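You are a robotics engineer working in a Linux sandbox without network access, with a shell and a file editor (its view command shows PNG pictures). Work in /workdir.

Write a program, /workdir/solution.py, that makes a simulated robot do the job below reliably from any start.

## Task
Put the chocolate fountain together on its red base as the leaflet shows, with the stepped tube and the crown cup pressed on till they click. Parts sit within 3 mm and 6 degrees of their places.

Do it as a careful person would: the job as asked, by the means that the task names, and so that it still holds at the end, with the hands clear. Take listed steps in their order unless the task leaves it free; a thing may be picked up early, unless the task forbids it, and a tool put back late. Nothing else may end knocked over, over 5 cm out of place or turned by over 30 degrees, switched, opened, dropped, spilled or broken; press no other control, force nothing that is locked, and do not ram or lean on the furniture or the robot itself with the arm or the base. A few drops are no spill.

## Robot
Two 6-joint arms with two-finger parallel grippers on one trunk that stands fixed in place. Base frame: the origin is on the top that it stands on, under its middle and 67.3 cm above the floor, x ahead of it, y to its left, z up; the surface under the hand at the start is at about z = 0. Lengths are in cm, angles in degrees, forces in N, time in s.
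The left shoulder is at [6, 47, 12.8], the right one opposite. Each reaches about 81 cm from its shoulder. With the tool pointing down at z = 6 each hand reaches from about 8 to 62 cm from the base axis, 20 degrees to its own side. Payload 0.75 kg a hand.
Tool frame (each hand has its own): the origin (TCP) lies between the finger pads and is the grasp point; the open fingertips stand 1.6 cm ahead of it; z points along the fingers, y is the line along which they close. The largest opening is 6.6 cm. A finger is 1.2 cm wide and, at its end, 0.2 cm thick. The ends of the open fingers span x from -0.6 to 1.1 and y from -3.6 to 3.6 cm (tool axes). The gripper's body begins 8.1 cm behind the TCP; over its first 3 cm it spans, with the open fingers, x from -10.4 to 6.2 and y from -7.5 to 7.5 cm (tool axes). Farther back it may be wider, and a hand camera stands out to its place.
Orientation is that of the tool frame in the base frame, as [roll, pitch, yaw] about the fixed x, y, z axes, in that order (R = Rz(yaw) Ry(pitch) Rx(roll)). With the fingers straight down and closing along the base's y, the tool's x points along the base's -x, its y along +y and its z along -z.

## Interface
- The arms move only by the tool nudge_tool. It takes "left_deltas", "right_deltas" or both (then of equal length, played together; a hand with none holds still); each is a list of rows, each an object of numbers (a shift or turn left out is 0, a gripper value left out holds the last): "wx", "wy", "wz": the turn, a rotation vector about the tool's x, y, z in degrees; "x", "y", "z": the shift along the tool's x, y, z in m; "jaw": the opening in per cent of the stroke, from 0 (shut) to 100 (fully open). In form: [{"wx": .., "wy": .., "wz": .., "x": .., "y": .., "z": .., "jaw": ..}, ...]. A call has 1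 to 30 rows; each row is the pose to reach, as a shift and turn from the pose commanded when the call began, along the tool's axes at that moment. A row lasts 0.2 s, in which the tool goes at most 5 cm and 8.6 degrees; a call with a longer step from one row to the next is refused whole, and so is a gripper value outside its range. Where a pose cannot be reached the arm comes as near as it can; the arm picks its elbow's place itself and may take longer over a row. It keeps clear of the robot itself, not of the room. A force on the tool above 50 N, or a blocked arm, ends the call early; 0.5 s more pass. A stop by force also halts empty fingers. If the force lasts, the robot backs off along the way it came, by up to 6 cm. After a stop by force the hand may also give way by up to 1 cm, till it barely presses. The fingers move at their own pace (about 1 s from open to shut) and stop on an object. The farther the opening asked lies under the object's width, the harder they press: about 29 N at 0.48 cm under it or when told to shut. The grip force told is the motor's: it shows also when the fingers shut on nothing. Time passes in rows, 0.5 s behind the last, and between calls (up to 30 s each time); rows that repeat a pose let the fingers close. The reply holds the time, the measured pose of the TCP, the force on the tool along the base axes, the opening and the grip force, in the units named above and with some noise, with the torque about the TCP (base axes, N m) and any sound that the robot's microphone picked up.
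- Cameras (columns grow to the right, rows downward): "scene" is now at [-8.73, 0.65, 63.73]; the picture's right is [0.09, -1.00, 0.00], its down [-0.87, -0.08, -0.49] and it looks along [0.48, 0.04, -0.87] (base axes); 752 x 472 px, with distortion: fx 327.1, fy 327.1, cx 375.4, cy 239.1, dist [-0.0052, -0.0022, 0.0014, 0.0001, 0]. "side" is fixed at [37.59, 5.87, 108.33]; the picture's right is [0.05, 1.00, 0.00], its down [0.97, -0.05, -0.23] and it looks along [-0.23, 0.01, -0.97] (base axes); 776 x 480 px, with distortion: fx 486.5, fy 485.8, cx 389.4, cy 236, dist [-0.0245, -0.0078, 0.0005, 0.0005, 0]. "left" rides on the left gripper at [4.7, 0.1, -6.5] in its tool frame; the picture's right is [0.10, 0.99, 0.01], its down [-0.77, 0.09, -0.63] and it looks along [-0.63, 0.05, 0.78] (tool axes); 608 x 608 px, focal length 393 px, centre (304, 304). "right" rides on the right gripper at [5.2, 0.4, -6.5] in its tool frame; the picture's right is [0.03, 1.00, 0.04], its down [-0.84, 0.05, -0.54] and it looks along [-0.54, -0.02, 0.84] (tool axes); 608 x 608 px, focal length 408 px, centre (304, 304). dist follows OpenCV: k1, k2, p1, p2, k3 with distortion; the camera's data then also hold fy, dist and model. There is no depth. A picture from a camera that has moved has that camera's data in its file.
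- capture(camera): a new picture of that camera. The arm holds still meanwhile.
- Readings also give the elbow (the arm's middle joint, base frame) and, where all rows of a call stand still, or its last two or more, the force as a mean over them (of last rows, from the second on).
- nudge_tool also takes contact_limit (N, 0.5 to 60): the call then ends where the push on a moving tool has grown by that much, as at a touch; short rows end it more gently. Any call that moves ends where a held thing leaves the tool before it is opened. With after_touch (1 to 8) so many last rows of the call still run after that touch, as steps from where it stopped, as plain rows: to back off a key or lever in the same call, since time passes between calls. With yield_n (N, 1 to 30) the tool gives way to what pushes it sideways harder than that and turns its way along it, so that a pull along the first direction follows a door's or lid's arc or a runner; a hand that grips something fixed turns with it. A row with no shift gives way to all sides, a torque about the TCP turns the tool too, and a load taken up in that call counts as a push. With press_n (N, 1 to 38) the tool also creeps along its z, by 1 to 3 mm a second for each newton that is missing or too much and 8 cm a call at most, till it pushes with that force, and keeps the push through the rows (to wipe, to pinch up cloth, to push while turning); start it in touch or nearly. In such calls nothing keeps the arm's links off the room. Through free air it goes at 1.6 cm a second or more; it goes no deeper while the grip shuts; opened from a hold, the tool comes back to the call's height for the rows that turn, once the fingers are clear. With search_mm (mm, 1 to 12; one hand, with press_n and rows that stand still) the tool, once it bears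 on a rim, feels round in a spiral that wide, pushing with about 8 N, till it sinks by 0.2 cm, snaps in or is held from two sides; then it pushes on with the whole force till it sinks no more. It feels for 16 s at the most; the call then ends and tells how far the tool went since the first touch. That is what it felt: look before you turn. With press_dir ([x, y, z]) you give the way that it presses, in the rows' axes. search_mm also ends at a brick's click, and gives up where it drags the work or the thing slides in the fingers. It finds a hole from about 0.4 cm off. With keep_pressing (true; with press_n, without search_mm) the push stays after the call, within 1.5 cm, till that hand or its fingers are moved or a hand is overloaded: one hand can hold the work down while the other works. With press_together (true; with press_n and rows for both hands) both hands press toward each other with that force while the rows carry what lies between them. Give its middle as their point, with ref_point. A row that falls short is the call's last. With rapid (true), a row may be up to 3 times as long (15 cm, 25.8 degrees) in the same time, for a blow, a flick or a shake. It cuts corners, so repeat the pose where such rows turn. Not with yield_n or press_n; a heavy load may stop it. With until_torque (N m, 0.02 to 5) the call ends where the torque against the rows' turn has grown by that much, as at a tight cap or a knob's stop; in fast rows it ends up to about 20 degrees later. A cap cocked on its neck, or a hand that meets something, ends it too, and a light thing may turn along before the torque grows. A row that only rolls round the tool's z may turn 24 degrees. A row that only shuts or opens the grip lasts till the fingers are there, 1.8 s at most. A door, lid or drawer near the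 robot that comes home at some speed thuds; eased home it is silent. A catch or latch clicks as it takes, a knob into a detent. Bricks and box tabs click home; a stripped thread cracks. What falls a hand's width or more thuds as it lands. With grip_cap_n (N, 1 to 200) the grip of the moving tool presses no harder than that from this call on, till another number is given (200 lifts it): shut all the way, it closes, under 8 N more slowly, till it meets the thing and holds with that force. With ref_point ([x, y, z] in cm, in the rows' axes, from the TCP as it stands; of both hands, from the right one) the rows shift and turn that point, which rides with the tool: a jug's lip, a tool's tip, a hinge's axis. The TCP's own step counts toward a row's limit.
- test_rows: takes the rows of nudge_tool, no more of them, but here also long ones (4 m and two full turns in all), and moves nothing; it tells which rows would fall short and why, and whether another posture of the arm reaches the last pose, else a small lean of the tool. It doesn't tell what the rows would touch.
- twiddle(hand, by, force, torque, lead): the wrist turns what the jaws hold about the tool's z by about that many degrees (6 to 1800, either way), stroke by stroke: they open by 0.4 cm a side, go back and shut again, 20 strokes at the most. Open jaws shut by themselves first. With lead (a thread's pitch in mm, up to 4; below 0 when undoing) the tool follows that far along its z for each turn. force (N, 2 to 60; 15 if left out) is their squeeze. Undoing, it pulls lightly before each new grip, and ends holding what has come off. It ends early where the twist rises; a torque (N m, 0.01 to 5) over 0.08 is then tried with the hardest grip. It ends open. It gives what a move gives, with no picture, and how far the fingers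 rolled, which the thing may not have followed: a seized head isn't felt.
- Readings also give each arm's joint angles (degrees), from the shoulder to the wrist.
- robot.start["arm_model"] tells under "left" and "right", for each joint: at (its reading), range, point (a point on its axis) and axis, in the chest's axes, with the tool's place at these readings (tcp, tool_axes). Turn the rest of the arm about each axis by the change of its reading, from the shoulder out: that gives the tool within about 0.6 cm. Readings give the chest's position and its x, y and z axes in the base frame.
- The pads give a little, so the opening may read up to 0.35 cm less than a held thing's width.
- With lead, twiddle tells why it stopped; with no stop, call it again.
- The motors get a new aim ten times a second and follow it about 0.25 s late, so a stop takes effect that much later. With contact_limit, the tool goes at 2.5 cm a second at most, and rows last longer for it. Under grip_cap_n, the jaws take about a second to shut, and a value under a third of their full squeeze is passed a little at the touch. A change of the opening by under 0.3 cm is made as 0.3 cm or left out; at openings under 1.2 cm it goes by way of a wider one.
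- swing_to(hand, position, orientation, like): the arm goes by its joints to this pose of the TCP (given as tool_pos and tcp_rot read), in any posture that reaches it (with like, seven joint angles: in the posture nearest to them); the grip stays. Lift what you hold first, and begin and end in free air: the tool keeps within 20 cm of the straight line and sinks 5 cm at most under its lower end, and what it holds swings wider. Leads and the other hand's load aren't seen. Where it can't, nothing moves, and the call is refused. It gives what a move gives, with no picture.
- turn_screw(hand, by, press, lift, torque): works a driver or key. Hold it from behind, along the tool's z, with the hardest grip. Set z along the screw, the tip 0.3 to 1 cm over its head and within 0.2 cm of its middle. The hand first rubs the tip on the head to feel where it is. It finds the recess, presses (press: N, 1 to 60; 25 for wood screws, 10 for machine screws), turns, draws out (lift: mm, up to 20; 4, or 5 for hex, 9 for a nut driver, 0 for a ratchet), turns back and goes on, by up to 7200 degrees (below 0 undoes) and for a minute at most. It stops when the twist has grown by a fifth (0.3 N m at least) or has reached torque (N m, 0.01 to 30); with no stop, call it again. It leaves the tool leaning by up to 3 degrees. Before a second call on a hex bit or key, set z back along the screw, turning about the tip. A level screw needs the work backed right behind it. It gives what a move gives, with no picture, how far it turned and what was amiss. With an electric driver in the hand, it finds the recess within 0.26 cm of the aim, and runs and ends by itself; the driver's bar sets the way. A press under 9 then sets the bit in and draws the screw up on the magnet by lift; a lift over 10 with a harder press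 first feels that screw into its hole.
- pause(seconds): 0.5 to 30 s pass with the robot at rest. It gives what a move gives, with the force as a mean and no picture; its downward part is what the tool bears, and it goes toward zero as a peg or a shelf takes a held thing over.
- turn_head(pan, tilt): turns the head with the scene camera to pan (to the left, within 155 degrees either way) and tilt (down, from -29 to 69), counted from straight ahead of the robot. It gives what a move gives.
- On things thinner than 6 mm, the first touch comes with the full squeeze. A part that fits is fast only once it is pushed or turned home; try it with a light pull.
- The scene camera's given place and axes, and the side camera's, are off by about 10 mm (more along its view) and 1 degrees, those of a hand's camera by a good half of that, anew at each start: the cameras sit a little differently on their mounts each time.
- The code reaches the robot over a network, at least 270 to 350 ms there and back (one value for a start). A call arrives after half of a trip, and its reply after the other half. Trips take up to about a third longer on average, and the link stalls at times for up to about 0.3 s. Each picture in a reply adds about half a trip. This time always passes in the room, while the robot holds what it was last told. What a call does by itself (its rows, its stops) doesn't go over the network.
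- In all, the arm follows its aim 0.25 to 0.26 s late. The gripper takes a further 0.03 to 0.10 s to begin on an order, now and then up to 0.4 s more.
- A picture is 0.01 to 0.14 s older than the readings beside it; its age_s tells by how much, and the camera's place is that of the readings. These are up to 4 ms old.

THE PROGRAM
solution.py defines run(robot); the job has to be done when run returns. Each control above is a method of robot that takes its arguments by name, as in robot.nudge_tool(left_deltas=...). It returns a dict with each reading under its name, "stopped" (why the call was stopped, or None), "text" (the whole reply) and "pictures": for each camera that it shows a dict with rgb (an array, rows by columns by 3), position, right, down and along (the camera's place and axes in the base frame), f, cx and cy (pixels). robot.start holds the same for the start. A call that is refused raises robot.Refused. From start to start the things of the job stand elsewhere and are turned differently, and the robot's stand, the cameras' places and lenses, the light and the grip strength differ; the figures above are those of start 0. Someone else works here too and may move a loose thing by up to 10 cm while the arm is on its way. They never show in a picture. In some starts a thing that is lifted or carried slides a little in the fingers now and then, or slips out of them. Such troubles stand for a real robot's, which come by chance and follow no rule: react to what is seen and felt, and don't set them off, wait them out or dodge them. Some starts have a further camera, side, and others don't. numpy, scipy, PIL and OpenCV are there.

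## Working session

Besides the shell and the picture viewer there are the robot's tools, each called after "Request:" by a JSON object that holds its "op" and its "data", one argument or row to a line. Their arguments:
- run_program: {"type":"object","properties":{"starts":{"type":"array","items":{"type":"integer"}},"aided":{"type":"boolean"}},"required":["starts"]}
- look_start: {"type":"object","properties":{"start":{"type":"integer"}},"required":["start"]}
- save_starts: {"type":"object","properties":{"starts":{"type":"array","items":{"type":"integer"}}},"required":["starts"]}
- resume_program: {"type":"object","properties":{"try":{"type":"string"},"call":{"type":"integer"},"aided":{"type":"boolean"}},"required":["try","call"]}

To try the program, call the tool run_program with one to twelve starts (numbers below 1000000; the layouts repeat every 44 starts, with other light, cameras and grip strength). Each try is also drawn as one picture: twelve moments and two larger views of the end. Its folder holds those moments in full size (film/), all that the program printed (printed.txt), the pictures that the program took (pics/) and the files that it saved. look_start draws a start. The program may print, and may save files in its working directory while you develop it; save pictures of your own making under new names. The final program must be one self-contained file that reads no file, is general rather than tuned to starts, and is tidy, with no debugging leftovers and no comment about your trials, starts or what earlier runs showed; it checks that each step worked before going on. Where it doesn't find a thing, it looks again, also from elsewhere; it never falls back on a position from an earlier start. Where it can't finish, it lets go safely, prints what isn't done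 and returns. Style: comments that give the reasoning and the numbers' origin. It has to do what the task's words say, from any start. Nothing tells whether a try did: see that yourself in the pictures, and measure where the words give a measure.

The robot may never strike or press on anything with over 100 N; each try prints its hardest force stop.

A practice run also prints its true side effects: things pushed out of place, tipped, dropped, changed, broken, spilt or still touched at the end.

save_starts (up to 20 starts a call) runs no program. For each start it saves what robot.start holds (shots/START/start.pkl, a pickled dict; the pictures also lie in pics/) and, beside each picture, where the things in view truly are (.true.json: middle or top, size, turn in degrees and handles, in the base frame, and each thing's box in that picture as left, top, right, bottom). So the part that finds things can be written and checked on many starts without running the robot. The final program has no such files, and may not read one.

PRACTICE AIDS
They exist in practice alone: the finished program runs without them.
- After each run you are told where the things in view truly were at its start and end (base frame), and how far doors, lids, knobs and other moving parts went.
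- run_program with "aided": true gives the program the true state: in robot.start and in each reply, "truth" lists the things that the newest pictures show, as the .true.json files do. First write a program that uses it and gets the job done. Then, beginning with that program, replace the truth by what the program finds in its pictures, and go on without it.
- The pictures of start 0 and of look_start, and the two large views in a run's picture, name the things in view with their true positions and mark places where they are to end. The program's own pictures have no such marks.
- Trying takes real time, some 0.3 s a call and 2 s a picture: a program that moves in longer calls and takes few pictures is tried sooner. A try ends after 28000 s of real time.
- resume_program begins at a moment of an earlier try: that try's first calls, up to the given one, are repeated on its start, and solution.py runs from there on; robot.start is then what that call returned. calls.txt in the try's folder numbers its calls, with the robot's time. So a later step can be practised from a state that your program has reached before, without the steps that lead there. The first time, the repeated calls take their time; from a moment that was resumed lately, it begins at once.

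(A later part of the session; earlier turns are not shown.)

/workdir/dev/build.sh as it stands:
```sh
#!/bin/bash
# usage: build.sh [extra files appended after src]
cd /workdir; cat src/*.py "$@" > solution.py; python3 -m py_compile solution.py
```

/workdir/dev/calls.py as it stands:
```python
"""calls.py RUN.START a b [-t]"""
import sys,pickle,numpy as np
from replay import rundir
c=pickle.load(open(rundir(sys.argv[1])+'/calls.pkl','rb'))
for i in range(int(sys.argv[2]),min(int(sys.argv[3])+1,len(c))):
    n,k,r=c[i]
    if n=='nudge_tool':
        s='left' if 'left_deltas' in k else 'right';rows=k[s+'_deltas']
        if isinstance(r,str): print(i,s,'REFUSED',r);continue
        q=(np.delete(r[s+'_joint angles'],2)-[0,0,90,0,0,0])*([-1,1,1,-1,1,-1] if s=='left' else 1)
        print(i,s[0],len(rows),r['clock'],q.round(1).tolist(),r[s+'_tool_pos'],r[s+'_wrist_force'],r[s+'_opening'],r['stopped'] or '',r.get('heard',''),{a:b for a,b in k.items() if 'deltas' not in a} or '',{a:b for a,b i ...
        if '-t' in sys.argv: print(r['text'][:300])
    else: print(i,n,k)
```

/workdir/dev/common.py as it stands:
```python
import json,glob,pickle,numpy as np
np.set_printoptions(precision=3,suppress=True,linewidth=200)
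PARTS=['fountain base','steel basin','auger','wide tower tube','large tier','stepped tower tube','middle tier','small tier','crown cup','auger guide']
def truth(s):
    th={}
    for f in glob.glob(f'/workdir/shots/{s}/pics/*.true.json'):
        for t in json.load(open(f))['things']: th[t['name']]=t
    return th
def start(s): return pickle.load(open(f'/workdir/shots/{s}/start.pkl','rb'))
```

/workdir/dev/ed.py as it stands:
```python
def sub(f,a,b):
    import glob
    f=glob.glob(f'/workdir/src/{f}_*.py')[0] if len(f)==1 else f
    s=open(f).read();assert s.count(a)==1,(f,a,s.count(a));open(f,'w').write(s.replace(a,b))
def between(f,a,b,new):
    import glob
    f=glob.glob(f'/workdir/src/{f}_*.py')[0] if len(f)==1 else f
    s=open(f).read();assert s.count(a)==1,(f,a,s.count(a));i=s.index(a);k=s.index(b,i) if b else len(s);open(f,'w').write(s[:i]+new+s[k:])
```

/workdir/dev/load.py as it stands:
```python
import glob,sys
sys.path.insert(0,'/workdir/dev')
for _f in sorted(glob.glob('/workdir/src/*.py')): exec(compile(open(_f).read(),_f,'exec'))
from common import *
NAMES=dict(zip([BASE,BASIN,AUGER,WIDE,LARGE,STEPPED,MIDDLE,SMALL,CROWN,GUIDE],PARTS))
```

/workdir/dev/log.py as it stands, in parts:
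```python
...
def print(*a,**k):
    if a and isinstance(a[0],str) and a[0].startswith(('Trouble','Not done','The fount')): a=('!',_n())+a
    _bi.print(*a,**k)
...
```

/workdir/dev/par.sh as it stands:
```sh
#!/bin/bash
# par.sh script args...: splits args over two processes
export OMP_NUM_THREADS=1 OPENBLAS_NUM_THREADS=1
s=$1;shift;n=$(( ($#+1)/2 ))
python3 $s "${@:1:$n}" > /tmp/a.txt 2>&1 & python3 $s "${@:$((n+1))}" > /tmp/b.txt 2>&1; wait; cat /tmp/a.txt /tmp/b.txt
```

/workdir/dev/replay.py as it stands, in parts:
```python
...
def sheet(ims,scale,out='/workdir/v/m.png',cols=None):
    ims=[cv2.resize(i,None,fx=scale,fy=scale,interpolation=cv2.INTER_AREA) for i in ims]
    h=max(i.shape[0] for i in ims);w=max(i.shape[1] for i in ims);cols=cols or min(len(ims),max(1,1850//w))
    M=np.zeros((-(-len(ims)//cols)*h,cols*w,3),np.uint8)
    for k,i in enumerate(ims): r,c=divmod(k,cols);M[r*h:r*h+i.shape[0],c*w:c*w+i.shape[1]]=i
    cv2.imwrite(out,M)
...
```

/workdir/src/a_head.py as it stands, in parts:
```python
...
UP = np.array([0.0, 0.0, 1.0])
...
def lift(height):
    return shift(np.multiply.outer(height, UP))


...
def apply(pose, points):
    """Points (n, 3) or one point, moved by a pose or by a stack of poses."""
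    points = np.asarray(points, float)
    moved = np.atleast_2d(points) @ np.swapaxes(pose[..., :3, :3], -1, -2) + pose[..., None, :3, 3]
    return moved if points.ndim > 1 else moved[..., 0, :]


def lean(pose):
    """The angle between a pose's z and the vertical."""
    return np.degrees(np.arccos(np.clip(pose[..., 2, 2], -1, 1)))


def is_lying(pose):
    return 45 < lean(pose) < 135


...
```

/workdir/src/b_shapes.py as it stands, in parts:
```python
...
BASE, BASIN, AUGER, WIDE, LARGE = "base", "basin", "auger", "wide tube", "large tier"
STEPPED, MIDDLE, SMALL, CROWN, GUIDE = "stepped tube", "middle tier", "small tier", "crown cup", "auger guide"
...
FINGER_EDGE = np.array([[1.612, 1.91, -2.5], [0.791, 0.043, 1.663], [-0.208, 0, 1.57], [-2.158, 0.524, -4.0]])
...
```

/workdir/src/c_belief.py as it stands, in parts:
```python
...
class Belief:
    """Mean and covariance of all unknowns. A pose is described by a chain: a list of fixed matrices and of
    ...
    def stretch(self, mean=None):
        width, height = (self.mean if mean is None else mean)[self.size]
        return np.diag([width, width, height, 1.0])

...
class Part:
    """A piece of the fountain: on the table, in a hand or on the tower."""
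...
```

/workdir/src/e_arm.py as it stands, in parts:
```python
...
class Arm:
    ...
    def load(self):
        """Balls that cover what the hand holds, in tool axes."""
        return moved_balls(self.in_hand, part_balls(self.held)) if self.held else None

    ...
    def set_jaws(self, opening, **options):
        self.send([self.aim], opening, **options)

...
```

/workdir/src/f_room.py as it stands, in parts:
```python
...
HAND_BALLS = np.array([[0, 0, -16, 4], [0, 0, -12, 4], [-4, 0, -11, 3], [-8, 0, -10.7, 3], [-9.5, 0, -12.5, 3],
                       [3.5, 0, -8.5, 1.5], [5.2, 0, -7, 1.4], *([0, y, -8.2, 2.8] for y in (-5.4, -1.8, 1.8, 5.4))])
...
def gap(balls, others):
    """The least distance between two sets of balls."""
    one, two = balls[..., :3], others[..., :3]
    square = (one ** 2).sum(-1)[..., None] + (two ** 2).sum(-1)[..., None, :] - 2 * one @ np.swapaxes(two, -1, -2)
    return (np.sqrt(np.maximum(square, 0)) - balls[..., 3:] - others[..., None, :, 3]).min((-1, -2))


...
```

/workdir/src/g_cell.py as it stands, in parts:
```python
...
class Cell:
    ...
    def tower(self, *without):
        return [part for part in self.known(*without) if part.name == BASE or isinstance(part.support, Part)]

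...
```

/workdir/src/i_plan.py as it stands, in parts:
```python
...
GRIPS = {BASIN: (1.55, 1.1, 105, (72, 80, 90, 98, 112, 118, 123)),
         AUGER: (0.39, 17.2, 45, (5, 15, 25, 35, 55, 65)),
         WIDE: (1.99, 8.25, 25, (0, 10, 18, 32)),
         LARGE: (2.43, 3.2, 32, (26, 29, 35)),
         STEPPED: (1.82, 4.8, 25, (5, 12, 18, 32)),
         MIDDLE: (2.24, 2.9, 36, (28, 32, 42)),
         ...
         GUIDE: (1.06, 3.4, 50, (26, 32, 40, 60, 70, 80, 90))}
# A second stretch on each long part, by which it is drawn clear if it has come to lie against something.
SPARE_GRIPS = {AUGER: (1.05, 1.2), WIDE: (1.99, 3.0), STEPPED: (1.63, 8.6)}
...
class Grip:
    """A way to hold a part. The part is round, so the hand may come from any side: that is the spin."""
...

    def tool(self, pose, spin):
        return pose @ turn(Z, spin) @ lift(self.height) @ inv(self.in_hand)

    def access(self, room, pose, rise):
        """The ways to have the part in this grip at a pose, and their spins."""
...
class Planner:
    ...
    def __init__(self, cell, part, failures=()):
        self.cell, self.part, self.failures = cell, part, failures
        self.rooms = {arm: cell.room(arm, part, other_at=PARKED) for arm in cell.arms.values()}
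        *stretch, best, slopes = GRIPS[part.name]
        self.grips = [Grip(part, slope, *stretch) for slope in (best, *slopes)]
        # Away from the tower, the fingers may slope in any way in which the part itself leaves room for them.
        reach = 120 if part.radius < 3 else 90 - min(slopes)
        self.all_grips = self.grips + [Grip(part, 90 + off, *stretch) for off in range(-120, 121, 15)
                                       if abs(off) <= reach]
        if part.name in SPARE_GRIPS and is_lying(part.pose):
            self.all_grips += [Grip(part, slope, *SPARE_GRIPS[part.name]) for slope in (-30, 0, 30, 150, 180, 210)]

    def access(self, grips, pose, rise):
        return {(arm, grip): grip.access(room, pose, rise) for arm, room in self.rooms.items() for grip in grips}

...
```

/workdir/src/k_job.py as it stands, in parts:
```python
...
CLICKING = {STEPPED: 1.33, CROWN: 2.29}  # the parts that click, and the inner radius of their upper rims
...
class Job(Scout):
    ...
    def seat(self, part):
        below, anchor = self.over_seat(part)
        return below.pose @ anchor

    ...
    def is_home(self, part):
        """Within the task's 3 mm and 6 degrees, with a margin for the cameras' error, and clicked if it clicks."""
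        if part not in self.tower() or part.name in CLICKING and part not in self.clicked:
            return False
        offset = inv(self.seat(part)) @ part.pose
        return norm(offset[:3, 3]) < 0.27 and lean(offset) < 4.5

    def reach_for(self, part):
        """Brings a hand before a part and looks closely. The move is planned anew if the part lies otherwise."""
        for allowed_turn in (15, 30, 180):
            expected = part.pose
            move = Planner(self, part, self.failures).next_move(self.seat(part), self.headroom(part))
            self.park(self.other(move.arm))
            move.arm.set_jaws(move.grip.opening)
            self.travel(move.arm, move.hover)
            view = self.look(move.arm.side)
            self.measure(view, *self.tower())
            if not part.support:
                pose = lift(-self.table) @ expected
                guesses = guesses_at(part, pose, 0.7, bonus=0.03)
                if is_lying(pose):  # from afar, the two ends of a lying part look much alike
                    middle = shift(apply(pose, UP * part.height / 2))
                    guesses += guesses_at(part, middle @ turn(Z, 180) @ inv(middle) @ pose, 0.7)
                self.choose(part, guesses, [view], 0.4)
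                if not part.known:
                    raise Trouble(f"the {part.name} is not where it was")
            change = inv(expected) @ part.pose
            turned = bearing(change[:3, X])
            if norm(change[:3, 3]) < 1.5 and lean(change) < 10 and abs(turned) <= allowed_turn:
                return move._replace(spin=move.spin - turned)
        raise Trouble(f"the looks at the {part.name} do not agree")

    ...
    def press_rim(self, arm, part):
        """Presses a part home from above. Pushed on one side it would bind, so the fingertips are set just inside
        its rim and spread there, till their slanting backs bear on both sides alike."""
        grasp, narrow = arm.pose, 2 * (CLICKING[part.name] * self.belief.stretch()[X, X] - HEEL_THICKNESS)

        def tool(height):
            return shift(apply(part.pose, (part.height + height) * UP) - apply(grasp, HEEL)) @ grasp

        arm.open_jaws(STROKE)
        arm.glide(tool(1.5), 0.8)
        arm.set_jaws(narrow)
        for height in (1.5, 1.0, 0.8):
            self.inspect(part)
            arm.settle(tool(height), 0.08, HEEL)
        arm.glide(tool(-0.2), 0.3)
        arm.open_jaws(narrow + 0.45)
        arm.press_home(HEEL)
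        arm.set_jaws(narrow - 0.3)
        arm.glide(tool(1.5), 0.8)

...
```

```bash
cd /workdir/dev && cat > /tmp/e4.py <<'EOF'
import sys; sys.path.insert(0,'/workdir/dev')
from ed import *
between('i','# A second stretch on each long part','PINCH =','''# Further stretches on the long parts, by which they are fetched if they have come to lie far out or against something.
SPARE_GRIPS = {AUGER: [(1.05, 1.2)], WIDE: [(1.99, 2.4), (1.99, 5.2)], STEPPED: [(2.02, 2.1), (1.63, 8.6)]}
''')
sub('i','''    def tool(self, pose, spin):
''','''    def fits(self):
        """Whether the part's wider stretches stay clear of the fingers, which broaden and part towards their roots,
        and of the rest of the hand."""
        skin = apply(self.in_hand @ lift(-self.height) @ self.part.belief.stretch(), self.part.shape.skin)
        x, y, z = skin.T
        upper, lower = FINGER_EDGE[:2], FINGER_EDGE[:1:-1]
        between = (z < upper[1, Z]) & (x < np.interp(z, upper[:, Z], upper[:, X]))
        between &= x > np.interp(z, lower[:, Z], lower[:, X])
        touching = between & (abs(y) > self.width / 2 + 0.05 + np.interp(z, lower[:, Z], lower[:, Y]))
        return not touching.any() and gap(np.pad(skin, ((0, 0), (0, 1))), HAND_BALLS) > 0

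    def tool(self, pose, spin):
''')
between('i','        # Away from the tower, the fingers may slope','    def access(self, grips','''        # Away from the tower, the fingers may slope in any way in which the part itself leaves room for them.
        stretches = [stretch] + (SPARE_GRIPS.get(part.name, []) if is_lying(part.pose) else [])
        others = (Grip(part, slope, *stretch) for stretch in stretches for slope in (*range(-45, 226, 15), 53, 233))
        self.all_grips = self.grips + [grip for grip in others if grip.fits()]

''')
EOF
python3 /tmp/e4.py && cd .. && python3 - <<'EOF'
import sys;sys.path.insert(0,'dev')
from load import *
b=Belief()
for n,(r,h,best,sl) in GRIPS.items():
    p=Part(n,b);print(n,'listed unfit:',[s for s in (best,*sl) if not Grip(p,s,r,h).fits()])
    for st in [(r,h)]+SPARE_GRIPS.get(n,[]): print('   ',st,[s for s in sorted((*range(-45,226,15),53,233)) if Grip(p,s,*st).fits()])
EOF
timeout 550 dev/par.sh dev/lying.py STEPPED GUIDE WIDE AUGER
```

```text
basin listed unfit: [105, 72, 80, 90, 98, 112, 118, 123]
    (1.55, 1.1) []
auger listed unfit: []
    (0.39, 17.2) [-30, -15, 0, 15, 30, 45, 53, 60, 75, 90, 105, 120, 135, 150, 165, 180, 195]
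    (1.05, 1.2) [-45, -30, -15, 0, 15, 30, 135, 150, 165, 180, 195, 210, 225, 233]
wide tube listed unfit: []
    (1.99, 8.25) [-30, -15, 0, 15, 30, 45, 53, 60, 75, 90, 105, 120, 135, 150, 165, 180, 195]
    (1.99, 2.4) [-15, 0, 15, 30, 45, 53, 60, 75, 90, 105, 120, 135, 150, 165, 180, 195]
    (1.99, 5.2) [-45, -30, -15, 0, 15, 30, 150, 165, 180, 195, 210, 225, 233]
large tier listed unfit: []
    (2.43, 3.2) [15, 30, 45, 53, 60, 75, 90, 105, 120, 135, 150, 165]
stepped tube listed unfit: []
    (1.82, 4.8) [-45, -30, -15, 0, 15, 30, 45, 53, 60, 75, 90, 105, 120, 135, 150, 165, 180, 195, 210, 225, 233]
    (2.02, 2.1) [-45, -30, -15, 0, 15, 30, 45, 53, 60, 120, 135, 150, 165, 180, 195, 210, 225, 233]
    (1.63, 8.6) [-30, -15, 0, 15, 30, 45, 53, 60, 75, 90, 105, 120, 135, 150, 165, 180, 195, 210, 225, 233]
middle tier listed unfit: []
    (2.24, 2.9) [0, 15, 30, 45, 53, 60, 75, 90, 105, 120, 135, 150, 165]
small tier listed unfit: []
    (2.05, 2.6) [0, 15, 30, 45, 53, 60, 75, 90, 105, 120, 135, 150, 165]
crown cup listed unfit: []
    (2.6, 2.3) [-45, -30, -15, 0, 15, 30, 45, 53, 60, 75, 90, 105, 120, 135, 150, 165, 180, 195, 210, 225, 233]
auger guide listed unfit: []
    (1.06, 3.4) [-45, -30, -15, 0, 15, 30, 45, 53, 60, 75, 90, 105, 120, 135, 150, 165, 180, 195, 210, 225, 233]
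stepped tube
(62, -3.4) -45R:12 -45R:14 -45R:6 45R:9 25:7 30R:16 30R:13 -45R:4 4.2s
(66, 2) -45R:2 XX XX 45R:11 45R:6 45R:6 XX -45R:6 4.4s
(68, -25) -30R:20 -30R:20 -30R:11 25:44 25:64 32:60 25:35 -15R:12 2.5s
(56, 0) -30R:12 -30R:19 32:36 32:16 18:16 32:15 25:31 -30R:15 3.3s
(-8, -20) 25:73 25:71 18:56 25:67 25:65 25:67 5:54 12:51 0.1s
(25, -66) 18:61 25:68 25:62 12:36 32:57 25:63 25:63 25:64 0.1s
(2, 14) 25:73 12:59 12:42 25:64 25:68 18:51 5:36 18:65 0.1s
auger guide
(62, -3.4) XX XX XX XX XX 40:20 XX XX 2.9s
(66, 2) XX XX XX 40:5 XX XX XX XX 3.1s
(68, -25) -45R:16 -45R:18 XX 32:10 32:46 32:43 XX -45R:1 1.6s
(56, 0) -45R:2 XX 32:14 32:6 XX 32:3 -45R:1 -45R:12 2.9s
(-8, -20) 32:50 26:44 26:24 40:48 40:46 32:45 -30R:8 40:16 1.2s
(25, -66) -45R:12 -45R:12 32:46 15R:3 32:42 32:43 40:14 -15R:1 1.9s
(2, 14) 32:51 32:46 0R:13 32:45 32:48 -15R:18 -15R:16 26:33 1.3s
wide tube
(62, -3.4) -45R:2 -45R:2 XX XX XX 32:26 XX XX 3.1s
(66, 2) XX XX XX XX 32:10 XX XX XX 3.9s
(68, -25) -45R:16 -30R:15 -30R:10 25:49 32:59 32:60 25:43 -30R:12 1.9s
(56, 0) -45R:8 -45R:11 32:44 32:29 10R:9 45R:7 18:10 -45R:6 3.1s
(-8, -20) 32:69 32:60 25:46 32:63 32:62 32:62 15R:22 25:45 0.6s
(25, -66) 10R:23 32:65 32:57 15R:17 32:56 32:59 32:60 32:61 1.0s
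(2, 14) 32:60 25:54 25:35 32:54 32:59 30R:24 0R:21 25:57 1.1s
auger
(62, -3.4) XX XX 35:2 30R:2 XX XX 15:10 -30R:1 1.4s
(66, 2) -45R:2 XX 35:1 35:32 30R:3 30R:3 XX -30R:9 1.3s
(68, -25) -15R:19 -15R:19 -30R:0 25:32 5:44 25:54 5:16 -30R:4 0.9s
(56, 0) -15R:4 XX 25:4 35:2 0R:2 XX -30R:5 -15R:12 1.6s
(-8, -20) 35:65 5:49 15:20 25:55 35:60 25:54 5:34 5:46 0.3s
(25, -66) 5:25 35:64 25:57 15R:7 35:54 35:57 35:58 35:59 0.5s
(2, 14) 35:67 35:61 5:36 35:60 35:65 15R:21 15R:21 25:52 0.4s
```

```bash
cd /workdir/dev && python3 -c "
from ed import *
sub('i','(*range(-45, 226, 15), 53, 233))','range(-45, 226, 15))')" && cd .. && dev/build.sh dev/log.py dev/harness.py && dev/par.sh dev/dry.py $(seq 0 43) > /tmp/dry_new.txt 2>&1; grep -c . /tmp/dry_new.txt; grep 'RELAY\|FAIL\|!!\|Error' /tmp/dry_new.txt | sed 's/ ([^)]*)//g' | cut -c1-200; grep '^12 ' /tmp/dry_new.txt
```

```text
44
9 | l123 0.54 | r45 0.78 | r25 0.65 | r32 0.69 | r-15 0.20 RELAY | r25 0.72 | l32 0.55 | r40 0.73 | l35 0.50 | l32 0.43 287 1672 7
11 | l123 0.53 | r15 0.46 | l25 0.55 | r45 0.32 RELAY | l32 0.65 | r12 0.47 | l32 0.62 | r40 0.32 RELAY | l34 0.64 | l35 0.54 | l32 0.47 311 1875 4
12 | r105 0.76 | r45 0.78 | r32 0.64 | r32 0.69 | l5 0.26 | l36 0.35 RELAY | r36 0.70 | r40 0.63 | r60 0.78 | l50 0.33 RELAY | r50 0.65 309 2319 13
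25 | l105 0.72 | r5 0.48 | l32 0.77 | l32 0.75 | l-30 0.20 RELAY | l18 0.67 | l36 0.75 | r40 0.30 RELAY | l40 0.74 | l60 0.79 | l60 0.20 312 2012 13
28 | l105 0.71 | r45 0.76 | r32 0.73 | l32 0.75 | r-30 0.18 RELAY | r25 0.70 | r42 0.62 | r40 0.73 | r60 0.81 | l50 0.59 286 1732 9
38 | l105 0.72 | r45 0.71 | r32 0.72 | l29 0.60 | r12 0.51 | r105 0.31 RELAY | r36 0.71 | l40 0.73 | r60 0.74 | l50 0.63 287 1725 5
42 | l105 0.73 | r45 0.73 | l75 0.28 RELAY | l32 0.70 | r35 0.72 | r25 0.73 | r36 0.74 | r40 0.66 | l70 0.39 | l50 0.63 293 1818 6
43 | l105 0.76 | r35 0.60 | l32 0.76 | l35 0.72 | l-45 0.12 RELAY | r18 0.61 | r32 0.50 | l40 0.74 | l60 0.69 | l50 0.64 286 1836 9
12 | r105 0.76 | r45 0.78 | r32 0.64 | r32 0.69 | l5 0.26 | l36 0.35 RELAY | r36 0.70 | r40 0.63 (20 10 0.9) | r60 0.78 | l50 0.33 RELAY | r50 0.65 309 2319 13
```

Request:
{"op": "run_program", "data": {
  "starts": [320,364,276,312,311,317]
}}

```text
start 320: the program ran to its end; ended at 1389 s after 734 calls; force stops 0; side effects: none; picture: runs/029_start320/film.png
truly, at the start (base frame, cm): fountain base middle [16.4, -27.7, 3.7], turned 26.0 degrees; steel basin middle [29.1, -5.5, 1.3], turned -99.0 degrees; auger middle [43.1, -41.9, 8.8], turned 85.0 degrees; wide tower tube middle [24.9, 14.1, 3.3], turned 55.0 degrees; large tier middle [45.1, -3.3, 0.9], turned -77.0 degrees; middle tier middle [37.6, 20.3, 0.8], turned -153.0 degrees; small tier middle [63.5, -11.6, 0.6], turned 40.0 degrees; auger guide middle [31.5, 44.2, 1.1], turned -180.0 degrees; stepped tower tube middle [4.0, 17.8, 0.9], turned -112.0 degrees; crown cup middle [41.5, -16.6, 0.4], turned -38.0 degrees; drying peg middle [43.2, -40.6, 0.5], turned -98.0 degrees; leaflet middle [52.0, 32.3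, 12.7], turned -76.0 degrees
truly, at the end (base frame, cm): fountain base middle [16.4, -27.7, 3.7], turned 26.0 degrees; steel basin middle [16.4, -27.8, 7.3], turned -95.0 degrees; auger middle [16.4, -27.7, 15.0], turned 114.0 degrees; wide tower tube middle [16.4, -27.8, 9.6], turned 26.0 degrees; large tier middle [16.4, -27.8, 11.5], turned -50.0 degrees; middle tier middle [16.4, -27.8, 15.5], turned 162.0 degrees; small tier middle [16.4, -27.8, 19.0], turned 68.0 degrees; auger guide middle [16.4, -27.8, 23.3], turned -121.0 degrees; stepped tower tube middle [16.4, -27.8, 17.4], turned 99.0 degrees; crown cup middle [16.4, -27.8, 22.3], turned -4.0 degrees; leaflet middle [52.0, 32.3, 12.7], turned -76.0 degrees; drying peg middle [43.2, -40.6, 0.5], turned -98.0 degrees
! 593 Trouble: the auger guide has left the fingers.
! 734 The fountain is put together.
real 1696 cpu 154

start 364: the program ran to its end; ended at 1301 s after 674 calls; force stops 0; side effects: none; picture: runs/029_start364/film.png
truly, at the start (base frame, cm): fountain base middle [16.4, -27.7, 3.7], turned 26.0 degrees; steel basin middle [29.1, -5.5, 1.3], turned -99.0 degrees; auger middle [43.1, -41.9, 8.8], turned 85.0 degrees; wide tower tube middle [24.9, 14.1, 3.3], turned 55.0 degrees; large tier middle [45.1, -3.2, 0.9], turned -77.0 degrees; middle tier middle [37.6, 20.3, 0.8], turned -153.0 degrees; small tier middle [63.5, -11.6, 0.6], turned 40.0 degrees; auger guide middle [31.5, 44.2, 1.1], turned -180.0 degrees; stepped tower tube middle [4.0, 17.8, 0.9], turned -112.0 degrees; crown cup middle [41.5, -16.5, 0.4], turned -38.0 degrees; drying peg middle [43.2, -40.6, 0.5], turned -98.0 degrees; leaflet middle [52.0, 32.3, 12.7], turned -76.0 degrees
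truly, at the end (base frame, cm): fountain base middle [16.4, -27.7, 3.7], turned 26.0 degrees; steel basin middle [16.4, -27.7, 7.3], turned -101.0 degrees; auger middle [16.4, -27.7, 15.0], turned 113.0 degrees; wide tower tube middle [16.4, -27.8, 9.6], turned 26.0 degrees; large tier middle [16.4, -27.8, 11.5], turned -75.0 degrees; middle tier middle [16.4, -27.8, 15.5], turned 164.0 degrees; small tier middle [16.4, -27.8, 19.0], turned 49.0 degrees; auger guide middle [16.4, -27.7, 23.3], turned 85.0 degrees; stepped tower tube middle [16.4, -27.8, 17.4], turned -166.0 degrees; crown cup middle [16.4, -27.8, 22.3], turned -13.0 degrees; leaflet middle [52.0, 32.3, 12.7], turned -76.0 degrees; drying peg middle [43.2, -40.6, 0.5], turned -98.0 degrees
! 590 Trouble: the right arm stopped short: stopped in row 3 (right hand): the held thing left the tool; the commanded pose is now the measured one.
! 674 The fountain is put together.
real 1610 cpu 125

start 276: the program ran to its end; ended at 1377 s after 757 calls; force stops 0; side effects: none; picture: runs/029_start276/film.png
truly, at the start (base frame, cm): fountain base middle [16.4, -27.7, 3.7], turned 26.0 degrees; steel basin middle [29.1, -5.5, 1.3], turned -99.0 degrees; auger middle [43.1, -41.9, 8.8], turned 85.0 degrees; wide tower tube middle [24.9, 14.1, 3.3], turned 55.0 degrees; large tier middle [45.1, -3.3, 0.9], turned -77.0 degrees; middle tier middle [37.6, 20.3, 0.8], turned -153.0 degrees; small tier middle [63.5, -11.6, 0.6], turned 40.0 degrees; auger guide middle [31.5, 44.2, 1.1], turned -180.0 degrees; stepped tower tube middle [4.0, 17.9, 0.9], turned -112.0 degrees; crown cup middle [41.5, -16.6, 0.4], turned -38.0 degrees; leaflet middle [52.0, 32.3, 12.7], turned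 -76.0 degrees; drying peg middle [43.2, -40.6, 0.5], turned -98.0 degrees
truly, at the end (base frame, cm): fountain base middle [16.4, -27.7, 3.7], turned 26.0 degrees; steel basin middle [16.4, -27.7, 7.3], turned -95.0 degrees; auger middle [16.3, -27.7, 15.0], turned 114.0 degrees; wide tower tube middle [16.4, -27.8, 9.6], turned 49.0 degrees; large tier middle [16.4, -27.8, 11.5], turned -63.0 degrees; middle tier middle [16.4, -27.8, 15.5], turned 160.0 degrees; small tier middle [16.4, -27.8, 19.0], turned 59.0 degrees; auger guide middle [16.4, -27.8, 23.3], turned 84.0 degrees; stepped tower tube middle [16.4, -27.8, 17.4], turned -151.0 degrees; crown cup middle [16.4, -27.8, 22.3], turned -16.0 degrees; leaflet middle [52.0, 32.3, 12.7], turned -76.0 degrees; drying peg middle [43.2, -40.6, 0.5], turned -98.0 degrees
! 67 Trouble: the basin is not where it was.
! 757 The fountain is put together.
real 1727 cpu 171

start 312: the program ran to its end; ended at 1294 s after 744 calls; force stops 0; side effects: none; picture: runs/029_start312/film.png
truly, at the start (base frame, cm): fountain base middle [34.2, -6.6, 4.0], turned -86.0 degrees; steel basin middle [27.4, 24.3, 1.3], turned -135.0 degrees; auger middle [39.0, -52.0, 9.4], turned 161.0 degrees; wide tower tube middle [46.4, -21.0, 3.5], turned -168.0 degrees; large tier middle [50.2, 12.4, 1.0], turned -120.0 degrees; middle tier middle [45.5, -29.7, 0.8], turned -14.0 degrees; small tier middle [57.4, 24.0, 0.7], turned -141.0 degrees; auger guide middle [52.1, 32.0, 1.1], turned -9.0 degrees; stepped tower tube middle [54.1, -5.6, 1.1], turned 95.0 degrees; crown cup middle [21.8, -48.7, 0.5], turned -161.0 degrees; cream can middle [25.8, -29.6, 5.2], turned -161.0 degrees
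truly, at the end (base frame, cm): fountain base middle [34.2, -6.6, 4.0], turned -86.0 degrees; steel basin middle [34.3, -6.5, 7.8], turned 117.0 degrees; auger middle [34.2, -6.6, 16.1], turned -85.0 degrees; wide tower tube middle [34.3, -6.6, 10.3], turned 160.0 degrees; large tier middle [34.3, -6.6, 12.3], turned -126.0 degrees; middle tier middle [34.4, -6.6, 16.6], turned 1.0 degrees; small tier middle [34.3, -6.6, 20.3], turned 158.0 degrees; auger guide middle [34.2, -6.6, 24.9], turned -85.0 degrees; stepped tower tube middle [34.3, -6.6, 18.5], turned 68.0 degrees; crown cup middle [34.3, -6.6, 23.8], turned 2.0 degrees; cream can middle [25.8, -29.6, 5.2], turned -161.0 degrees; drying peg middle [41.0, -50.8, 0.6], turned -96.0 degrees
! 164 Trouble: the wide tube has left the fingers.
! 744 The fountain is put together.
real 1661 cpu 133

start 311: the program ran to its end; ended at 1550 s after 785 calls; force stops 0; side effects: none; picture: runs/029_start311/film.png
truly, at the start (base frame, cm): fountain base middle [36.0, -4.5, 4.2], turned 93.0 degrees; steel basin middle [24.1, 22.0, 1.8], turned 158.0 degrees; auger middle [29.4, -29.7, 9.3], turned -80.0 degrees; wide tower tube middle [21.0, -5.6, 3.8], turned 23.0 degrees; large tier middle [40.7, 15.8, 1.4], turned -86.0 degrees; middle tier middle [18.1, -35.7, 1.3], turned -81.0 degrees; small tier middle [46.8, -28.2, 1.2], turned 25.0 degrees; auger guide middle [27.8, 40.0, 1.6], turned 152.0 degrees; stepped tower tube middle [24.0, -19.4, 1.5], turned -175.0 degrees; crown cup middle [39.9, 28.6, 1.0], turned -122.0 degrees; drying peg middle [31.1, -29.5, 1.1], turned -111.0 degrees; clogged air filter middle [40.6, -51.0, 8.6], turned 121.0 degrees; can of lime seltzer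 middle [58.9, -6.2, 5.5], turned -2.0 degrees; leaflet middle [61.2, 31.8, 12.6], turned -99.0 degrees
truly, at the end (base frame, cm): fountain base middle [36.0, -4.5, 4.2], turned 93.0 degrees; steel basin middle [36.0, -4.5, 7.8], turned 129.0 degrees; auger middle [36.0, -4.5, 15.4], turned 2.0 degrees; wide tower tube middle [35.9, -4.4, 10.0], turned -23.0 degrees; large tier middle [36.0, -4.4, 11.9], turned -124.0 degrees; middle tier middle [35.9, -4.4, 15.9], turned -93.0 degrees; small tier middle [35.9, -4.4, 19.3], turned 81.0 degrees; auger guide middle [35.9, -4.5, 23.6], turned 44.0 degrees; stepped tower tube middle [35.9, -4.4, 17.7], turned -97.0 degrees; crown cup middle [35.9, -4.4, 22.6], turned 150.0 degrees; clogged air filter middle [40.6, -51.0, 8.6], turned 121.0 degrees; paperback middle [41.0, 51.8, 6.8], turned -42.0 degrees; drying peg middle [31.1, -29.5, 1.1], turned -111.0 degrees
! 81 Trouble: the basin has left the fingers.
! 249 Trouble: the wide tube is not where it was.
! 785 The fountain is put together.
real 1934 cpu 234

start 317: the program ran to its end; ended at 1386 s after 801 calls; force stops 0; side effects: none; picture: runs/029_start317/film.png
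truly, at the start (base frame, cm): fountain base middle [49.5, -3.4, 4.5], turned 99.0 degrees; steel basin middle [46.3, 13.9, 1.9], turned -84.0 degrees; auger middle [64.6, -17.8, 9.8], turned 30.0 degrees; wide tower tube middle [10.0, -2.5, 4.1], turned -156.0 degrees; large tier middle [24.5, -23.2, 1.6], turned 133.0 degrees; middle tier middle [21.0, 26.2, 1.4], turned -60.0 degrees; small tier middle [28.4, 7.6, 1.3], turned 70.0 degrees; auger guide middle [28.1, 56.6, 1.8], turned 56.0 degrees; stepped tower tube middle [54.2, -19.7, 1.5], turned 87.0 degrees; crown cup middle [40.0, 24.7, 1.1], turned -68.0 degrees; cream can middle [50.3, -36.6, 5.6], turned -7.0 degrees; drying peg middle [63.3, -18.9, 1.2], turned -87.0 degrees
truly, at the end (base frame, cm): fountain base middle [49.5, -3.4, 4.5], turned 99.0 degrees; steel basin middle [49.5, -3.3, 8.2], turned 176.0 degrees; auger middle [49.5, -3.4, 16.2], turned 8.0 degrees; wide tower tube middle [49.4, -3.3, 10.6], turned 123.0 degrees; large tier middle [49.4, -3.3, 12.5], turned -178.0 degrees; middle tier middle [49.4, -3.3, 16.7], turned 37.0 degrees; small tier middle [49.4, -3.3, 20.4], turned 81.0 degrees; auger guide middle [49.5, -3.3, 24.8], turned -104.0 degrees; stepped tower tube middle [49.4, -3.3, 18.6], turned -117.0 degrees; crown cup middle [49.4, -3.3, 23.7], turned -172.0 degrees; cream can middle [50.3, -36.6, 5.6], turned -7.0 degrees
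! 69 Trouble: the basin is not where it was.
! 801 The fountain is put together.
real 1799 cpu 199
```

```bash
cd /workdir && for s in 320 364 276 312 311 317; do echo $s $(grep '^pin' runs/029_start$s/log.txt) $(grep '^==' runs/029_start$s/log.txt | awk '{printf "%s ", substr($2,1,4) (/RELAY/?"R":"")}') stalls $(grep -c STALL runs/029_start$s/log.txt); done; grep -B8 '^pin' runs/029_start320/log.txt | tail -5 | cut -c1-150; grep -B12 -A5 '^! 590' runs/029_start364/log.txt | cut -c1-160; cd dev; python3 calls.py 029.364 584 591 | cut -c1-140; cd ..; grep -h 'released.*NOT HOME' runs/02[6-9]*/log.txt | grep -v crown
```

```text
320 pin 26 basi auge wide larg step middR midd smal crow augeR augeR auge stalls 2
364 pin 27 basi auge wide larg stepR step middR midd smal crow augeR auge stalls 3
276 pin 24 basi basi auge wide larg stepR step middR midd smal crow augeR auge stalls 3
312 pin 3 basi auge auge wide wideR wide larg stepR step midd smal crow auge auge stalls 2
311 pin 3 basi basi auge wide wide larg step middR midd smal crow auge stalls 1
317 pin 9 basi basi auge wide larg stepR step midd smal crow auge stalls 1
 aimed right True [ 59. -15.  29.   3.  91.  -6.] [-1. -2. 16.]
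   # 58 r base 0.84 basi 0.80 base 0.84
 aimed left True [ -74.   44.  -43.  -34.   41. -134.] [ 2.  8. 19.]
   # 62 l base 0.82 base 0.81
pin 26
   # 570 l basi 0.76 midd 0.74 smal 0.69 crow 0.63 crow 0.63
 seen [0.03 0.   0.12] lean 0.2 F [1.7 0.2 2.1] hand [ 0.05 -0.   -0.16 -0.23 -0.17] 
   # 575 l basi 0.76 midd 0.74 smal 0.70 crow 0.67 crow 0.69
   # 576 r smal 0.76 crow 0.82 crow 0.83
 released crown cup [ 0.04 -0.02  0.08] lean 0.1 NOT HOME 
   # 577 l basi 0.76 midd 0.74 smal 0.70 crow 0.69 crow 0.68
   # 578 r smal 0.76 crow 0.82 crow 0.82
 released crown cup [ 0.04 -0.02  0.09] lean 0.2 NOT HOME 
   # 580 l basi 0.76 midd 0.74 smal 0.69 crow 0.68 crow 0.68
   # 581 r smal 0.77 crow 0.83 crow 0.82
 released crown cup [ 0.04 -0.03  0.1 ] lean 0.2 NOT HOME 
 pressed RIM 588 True [ 16.77 -27.6   24.94] [ 0.  -1.1  1.9] 3.39
! 590 Trouble: the right arm stopped short: stopped in row 3 (right hand): the held thing left the tool; the commanded pose is now the measured one.
   # 593 l basi 0.74 midd 0.67 smal 0.35 crow 0.63 crow 0.67
   # 594 r smal 0.58 crow 0.79 crow 0.78
 released crown cup [ 0.04 -0.03  0.09] lean 0.2 HOME 
== auger guide 594 left 50 ease 0.33 [ 33.  -8.  50. -43.  66. 128.] RELAY [16.    0.   -0.62] cpu 117
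   # 599 l guid 0.70
584 r 1 1117.0 [34.3, -36.5, 32.7, 31.2, 85.8, -74.7] [16.27, -27.51, 25.53] [1.1, -0.3, 5.2] 3.36    
585 r 2 1118.3 [34.4, -36.5, 32.7, 30.9, 85.7, -74.6] [16.29, -27.55, 25.48] [0.2, -1.5, 6.0] 3.33    
586 r 2 1119.5 [34.5, -36.5, 32.8, 30.8, 85.7, -74.5] [16.28, -27.57, 25.41] [0.6, -2.3, 9.8] 3.3    
587 r 2 1120.8 [34.5, -36.5, 33.0, 30.8, 85.6, -74.6] [16.23, -27.56, 25.28] [0.4, -1.7, 12.9] 3.33  snap  
588 r 1 1121.9 [34.4, -36.5, 33.1, 31.1, 85.7, -74.7] [16.18, -27.53, 25.32] [0.0, -1.1, 1.9] 3.39    
589 r 1 1123.8 [34.6, -36.6, 33.1, 30.8, 85.7, -74.5] [16.17, -27.58, 25.27] [-0.3, -0.7, -0.9] 3.3    
590 r 3 1125.6 [34.6, -36.0, 29.7, 30.7, 88.3, -73.1] [16.26, -27.55, 26.85] [0.6, -0.7, 0.8] 2.69 stopped in row 3 (right hand): the held t
591 r 1 1127.1 [34.6, -36.0, 29.7, 30.8, 88.3, -73.1] [16.24, -27.52, 26.87] [0.0, -0.8, 1.4] 6.59    
 released auger guide [0.12 0.1  0.01] lean 4.7 NOT HOME 
 released auger guide [ 0.   -0.03  0.05] lean 4.8 NOT HOME 
 released auger guide [-0.06 -0.03  0.05] lean 5.5 NOT HOME 
 released auger guide [0.19 0.12 0.2 ] lean 2.7 NOT HOME 
 released auger guide [-0.06 -0.14 -0.02] lean 5.1 NOT HOME 
 released auger guide [-0.08 -0.17  0.2 ] lean 4.3 NOT HOME 
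 released auger guide [ 0.08 -0.06  0.03] lean 4.6 NOT HOME 
```

```bash
cd /workdir && python3 - <<'EOF'
import glob,re,cv2,sys
sys.path.insert(0,'dev')
from replay import sheet
d='runs/028_start320'
calls=[l.split() for l in open(d+'/calls.txt')]
caps=[int(c[0]) for c in calls if c[3]=='capture']
pics=[f for f in sorted(glob.glob(d+'/pics/*.png')) if '/000_' not in f]
print(len(caps),len(pics))
heads=[int(c[0]) for c in calls if c[3]=='turn_head'][::3];print(heads)
ims=[]
def add(i):
    im=cv2.imread(pics[i]);cv2.putText(im,f'{caps[i]} {calls[caps[i]-1][1]}s',(5,30),0,1,(0,255,0),2);ims.append(im)
for h in heads[2:]:
    i=caps.index(h+1)-14
    for k in (i-3,i-2,i-1): add(k)
i=caps.index(heads[0]+1)+3
for k in range(i,i+3): add(k)
sheet(ims,.5,cols=6)
EOF
```

```text
367 367
[43, 117, 299, 373, 442]
```

```bash
cd /workdir && grep -h 'released auger guide.*ERR' runs/0*/log.txt runs/0*/printed.txt 2>/dev/null | cut -c22-120 | tail -14; echo; grep -h 'released auger guide' runs/02[3-9]*/log.txt | grep -v NOT | awk '{print $(NF-1)}' | sort -n | tr '\n' ' '; echo; python3 - <<'EOF'
import pickle
c=pickle.load(open('runs/029_start364/calls.pkl','rb'))
for i in (574,583,584,587,588,589,590): print(i,c[i][1]['right_deltas'][-1].get('jaw'),c[i][2]['right_opening'],c[i][2]['right_grasp_force'],c[i][2].get('heard'))
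EOF
grep -A60 '== auger guide' runs/029_start312/log.txt | grep -v '#' | sed -n 8,26p | cut -c1-130
```

```text
 [-0.1   0.14  0.22] lean 2.9 NOT HOME  ERR [ 0.04 -0.01 -0.12] t0
 [0.03 0.18 0.2 ] lean 3.1 NOT HOME  ERR [ 0.01  0.08 -0.14] t0
 [-0.05  0.23  0.2 ] lean 3.2 NOT HOME  ERR [-0.01  0.01 -0.15] t0
 [0.01 0.12 0.29] lean 4.1 NOT HOME  ERR [-0.05 -0.04 -0.05] t0
 [-0.03  0.12  0.21] lean 3.5 HOME  ERR [ 0.08  0.02 -0.13] t0
 [-0.02  0.06 -0.02] lean 1.0 HOME  ERR [-0.13 -0.09 -0.12] t0
 [-0.03 -0.06  0.04] lean 1.9 HOME  ERR [ 0.05 -0.02  0.09] t0
 [0.04 0.04 0.02] lean 0.5 HOME  ERR [ 0.05  0.08 -0.02] t0
 [-0.    0.03  0.01] lean 4.1 HOME  ERR [ 0.02 -0.09  0.01] t0
 [-0.02  0.09  0.03] lean 3.8 HOME  ERR [-0.   -0.14  0.02] t0
 [ 0.02 -0.17 -0.05] lean 2.2 HOME  ERR [-0.03  0.17 -0.1 ] t0
 [ 0.01  0.   -0.  ] lean 1.7 HOME  ERR [ 0.01  0.11 -0.03] t0
 [-0.06  0.08 -0.02] lean 2.3 HOME  ERR [-0.01 -0.05  0.05] t0
 [0.15 0.03 0.1 ] lean 4.4 HOME  ERR [-0.14 -0.34  0.04] t0

0.1 0.1 0.1 0.1 0.1 0.1 0.2 0.2 0.2 0.2 0.2 0.2 0.2 0.2 0.2 0.3 0.3 0.3 0.3 0.4 0.4 0.4 0.5 0.5 0.5 0.5 0.6 1.0 1.5 1.6 1.7 1.9 2.1 2.2 2.3 2.3 2.3 2.3 2.4 2.7 2.8 2.9 3.0 3.3 3.3 3.4 3.5 3.7 3.7 3.9 4.0 4.2 4.2 4.3 
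574 46.77681286282123 3.1 0.0 None
583 None 3.07 0.1 None
584 53.54373015605432 3.36 0.0 None
587 None 3.33 0.1 snap
588 None 3.39 0.1 None
589 42.26553466733252 3.3 20.2 None
590 None 2.69 0.0 None
    down [-0.11 -0.08  2.62] lean 0.5 F [ 1.8 -6.1  2. ]
 sunk 696 2.97 [-0.11 -0.08  2.62] lean 0.5 F [ 1.8 -6.1  2. ]
 seen [-0.12 -0.08  2.59] lean 0.7 F [ 1.8 -6.1  2. ] hand [ 0.06 -0.01  0.21 -1.04  0.99] 
 seen [-0.05 -0.    2.62] lean 0.4 F [-0.4 -0.8  1.4] hand [ 0.07  0.    0.21 -0.4   0.97] 
    down [ 0.12 -0.14  1.97] lean 0.6 F [ 1.6 -7.4  3. ]
    down [-0.02  0.05  1.61] lean 0.1 F [ 2.1 -7.6  1.2]
    down [-0.07 -0.02  1.16] lean 0.3 F [ 2.1 -6.6  2.4]
    down [-0.03 -0.05  0.73] lean 0.2 F [ 1.4 -6.9  0.7]
    down [0.08 0.   0.35] lean 0.5 F [ 1.4 -6.1  2.2]
    down [-0.11 -0.04  0.14] lean 0.2 F [ 1.6 -4.6 -0.1]
 sunk 710 0.2 [-0.11 -0.04  0.14] lean 0.2 F [ 1.6 -4.6 -0.1]
 seen [-0.07  0.09  0.15] lean 0.7 F [ 1.6 -4.6 -0.1] hand [ 0.06  0.    0.21 -0.39  1.22] 
 released auger guide [ 0.08 -0.06  0.03] lean 4.6 NOT HOME 
== auger guide 717 right 50 ease 0.80 [ 44.  -7.   3.  24.  56. -35.]  cpu 131
 gripped 729 2.04 26.6
 picked 2.12 [ 0.07  0.01 -0.14 -0.62  0.8   0.  ] 
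 aimed left True [-77.  12. -20.  28.  72. -49.] [-16.  10.   7.]
 seen [-0.06 -0.01  0.01] lean 2.7 F [-1.6 -1.6 -0.4] hand [ 0.1   0.01 -0.15 -0.55  0.97] 
 seen [-0.06 -0.01  0.  ] lean 2.6 F [-1.6 -1.6 -0.4] hand [ 0.1   0.01 -0.15 -0.49  1.04] 
```

View /workdir/v/m.png

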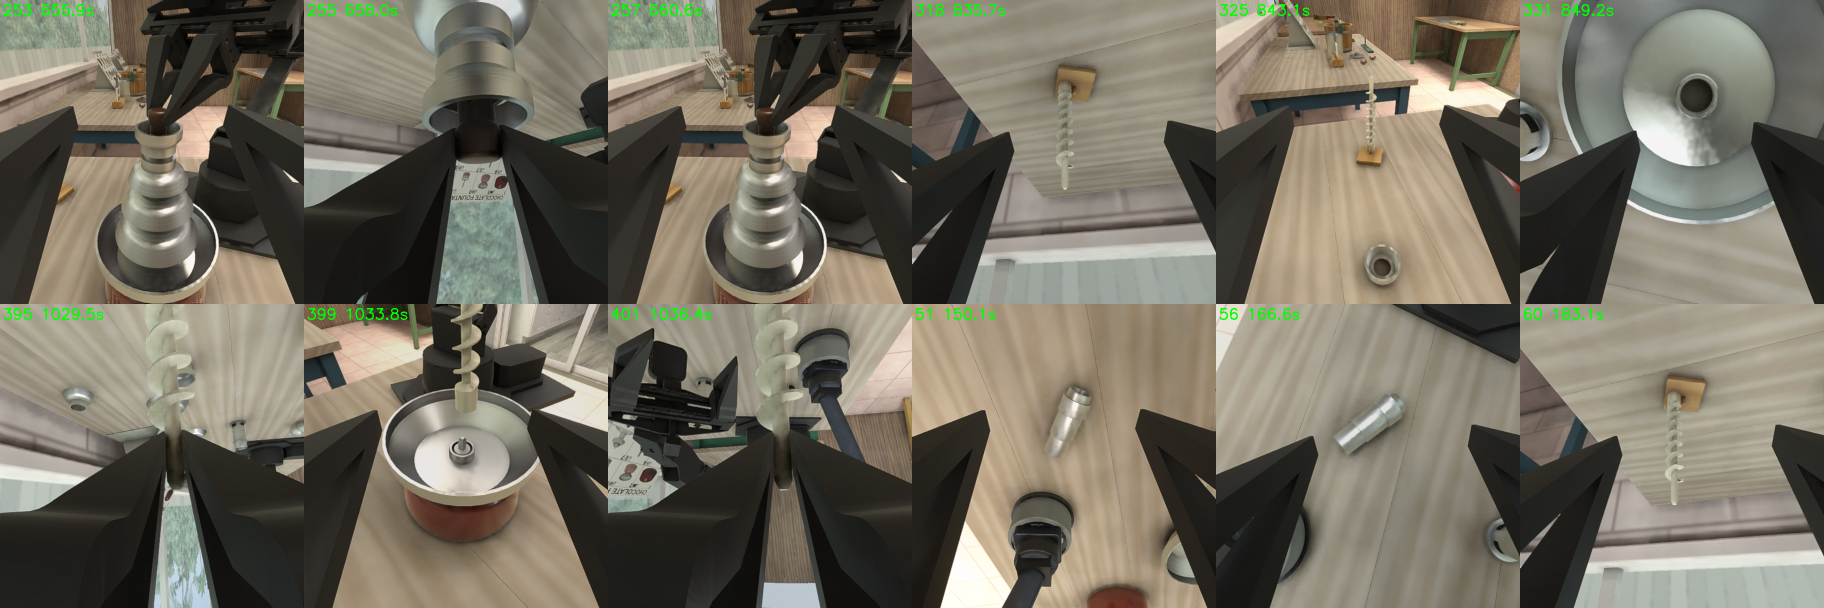

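```bash
cd /workdir/dev && cat > /tmp/e5.py <<'EOF'
import sys; sys.path.insert(0,'/workdir/dev')
from ed import *
sub('k','''        arm.set_jaws(narrow - 0.3)
''','''        arm.set_jaws(arm.opening - 0.1)  # neither spreading nor pinching, they come out without pulling at it
''')
between('k','''        """Within the task's 3 mm and 6 degrees''','    def reach_for(','''        """Within the task's 6 degrees and, with a margin for the cameras' error, its 3 mm; clicked if it clicks."""
        if part not in self.tower() or part.name in CLICKING and part not in self.clicked:
            return False
        offset, middle = inv(self.seat(part)) @ part.pose, UP * part.height / 2
        return norm(apply(offset, middle) - middle) < 0.27 and lean(offset) < 6

''')
EOF
python3 /tmp/e5.py; cd ..; grep -ho ' t[0-9]*\b' runs/0*/log.txt runs/0*/printed.txt | sort | uniq -c | sort -rn | head -8 | tr '\n' ' '; python3 - <<'EOF'
import glob,re,cv2,sys,os
sys.path.insert(0,'dev')
from replay import sheet
d='runs/028_start320'
calls=[l.split() for l in open(d+'/calls.txt')]
pics={int(os.path.basename(f).split('_')[0]):f for f in glob.glob(d+'/pics/*.png')}
caps=sorted(pics)
heads=[int(c[0]) for c in calls if c[3]=='turn_head'][::3]
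ims=[]
def add(i):
    im=cv2.imread(pics[caps[i]]);cv2.putText(im,f'{caps[i]} {calls[caps[i]-1][1]}s',(5,30),0,1,(0,255,0),2);ims.append(im)
for h in heads[2:]:
    i=caps.index(h+1)-14
    for k in (i-3,i-2,i-1): add(k)
i=caps.index(heads[1]+1)-14
for k in range(i-3,i): add(k)
sheet(ims,.5,cols=6)
EOF
```

```text
   1634  t0     700  t1     156  t2      73  t93      55  t      39  t3      10  t4       6  t9 Traceback (most recent call last):
  File "<stdin>", line 13, in <module>
ValueError: 300 is not in list
```

```bash
cd /workdir; ls runs/028_start320/pics | grep png | sort -n | sed -n '1,7p;366,372p' | tr '\n' ' '; python3 - <<'EOF'
import glob,re,cv2,sys,os
sys.path.insert(0,'dev')
from replay import sheet
d='runs/028_start320'
calls=[l.split() for l in open(d+'/calls.txt')]
caps=[int(c[0]) for c in calls if c[3]=='capture']
pics=[f for f in sorted(glob.glob(d+'/pics/*.png'),key=lambda f:int(os.path.basename(f).split('_')[0])) if '/000_' not in f]
heads=[int(c[0]) for c in calls if c[3]=='turn_head'][::3]
ims=[]
def add(i):
    im=cv2.imread(pics[i]);cv2.putText(im,f'{caps[i]} {calls[caps[i]-1][1]}s',(5,30),0,1,(0,255,0),2);ims.append(im)
for h in heads[2:]:
    i=caps.index(h+1)-14
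    for k in (i-3,i-2,i-1): add(k)
i=caps.index(heads[1]+1)-14
for k in range(i-3,i): add(k)
sheet(ims,.5,cols=6)
EOF
```

```text
000_left.png 000_right.png 000_scene.png 000_side.png 007_left.png 008_right.png 014_left.png 1144_right.png 1145_left.png 1146_right.png 1147_left.png 1151_left.png 1152_right.png 
```

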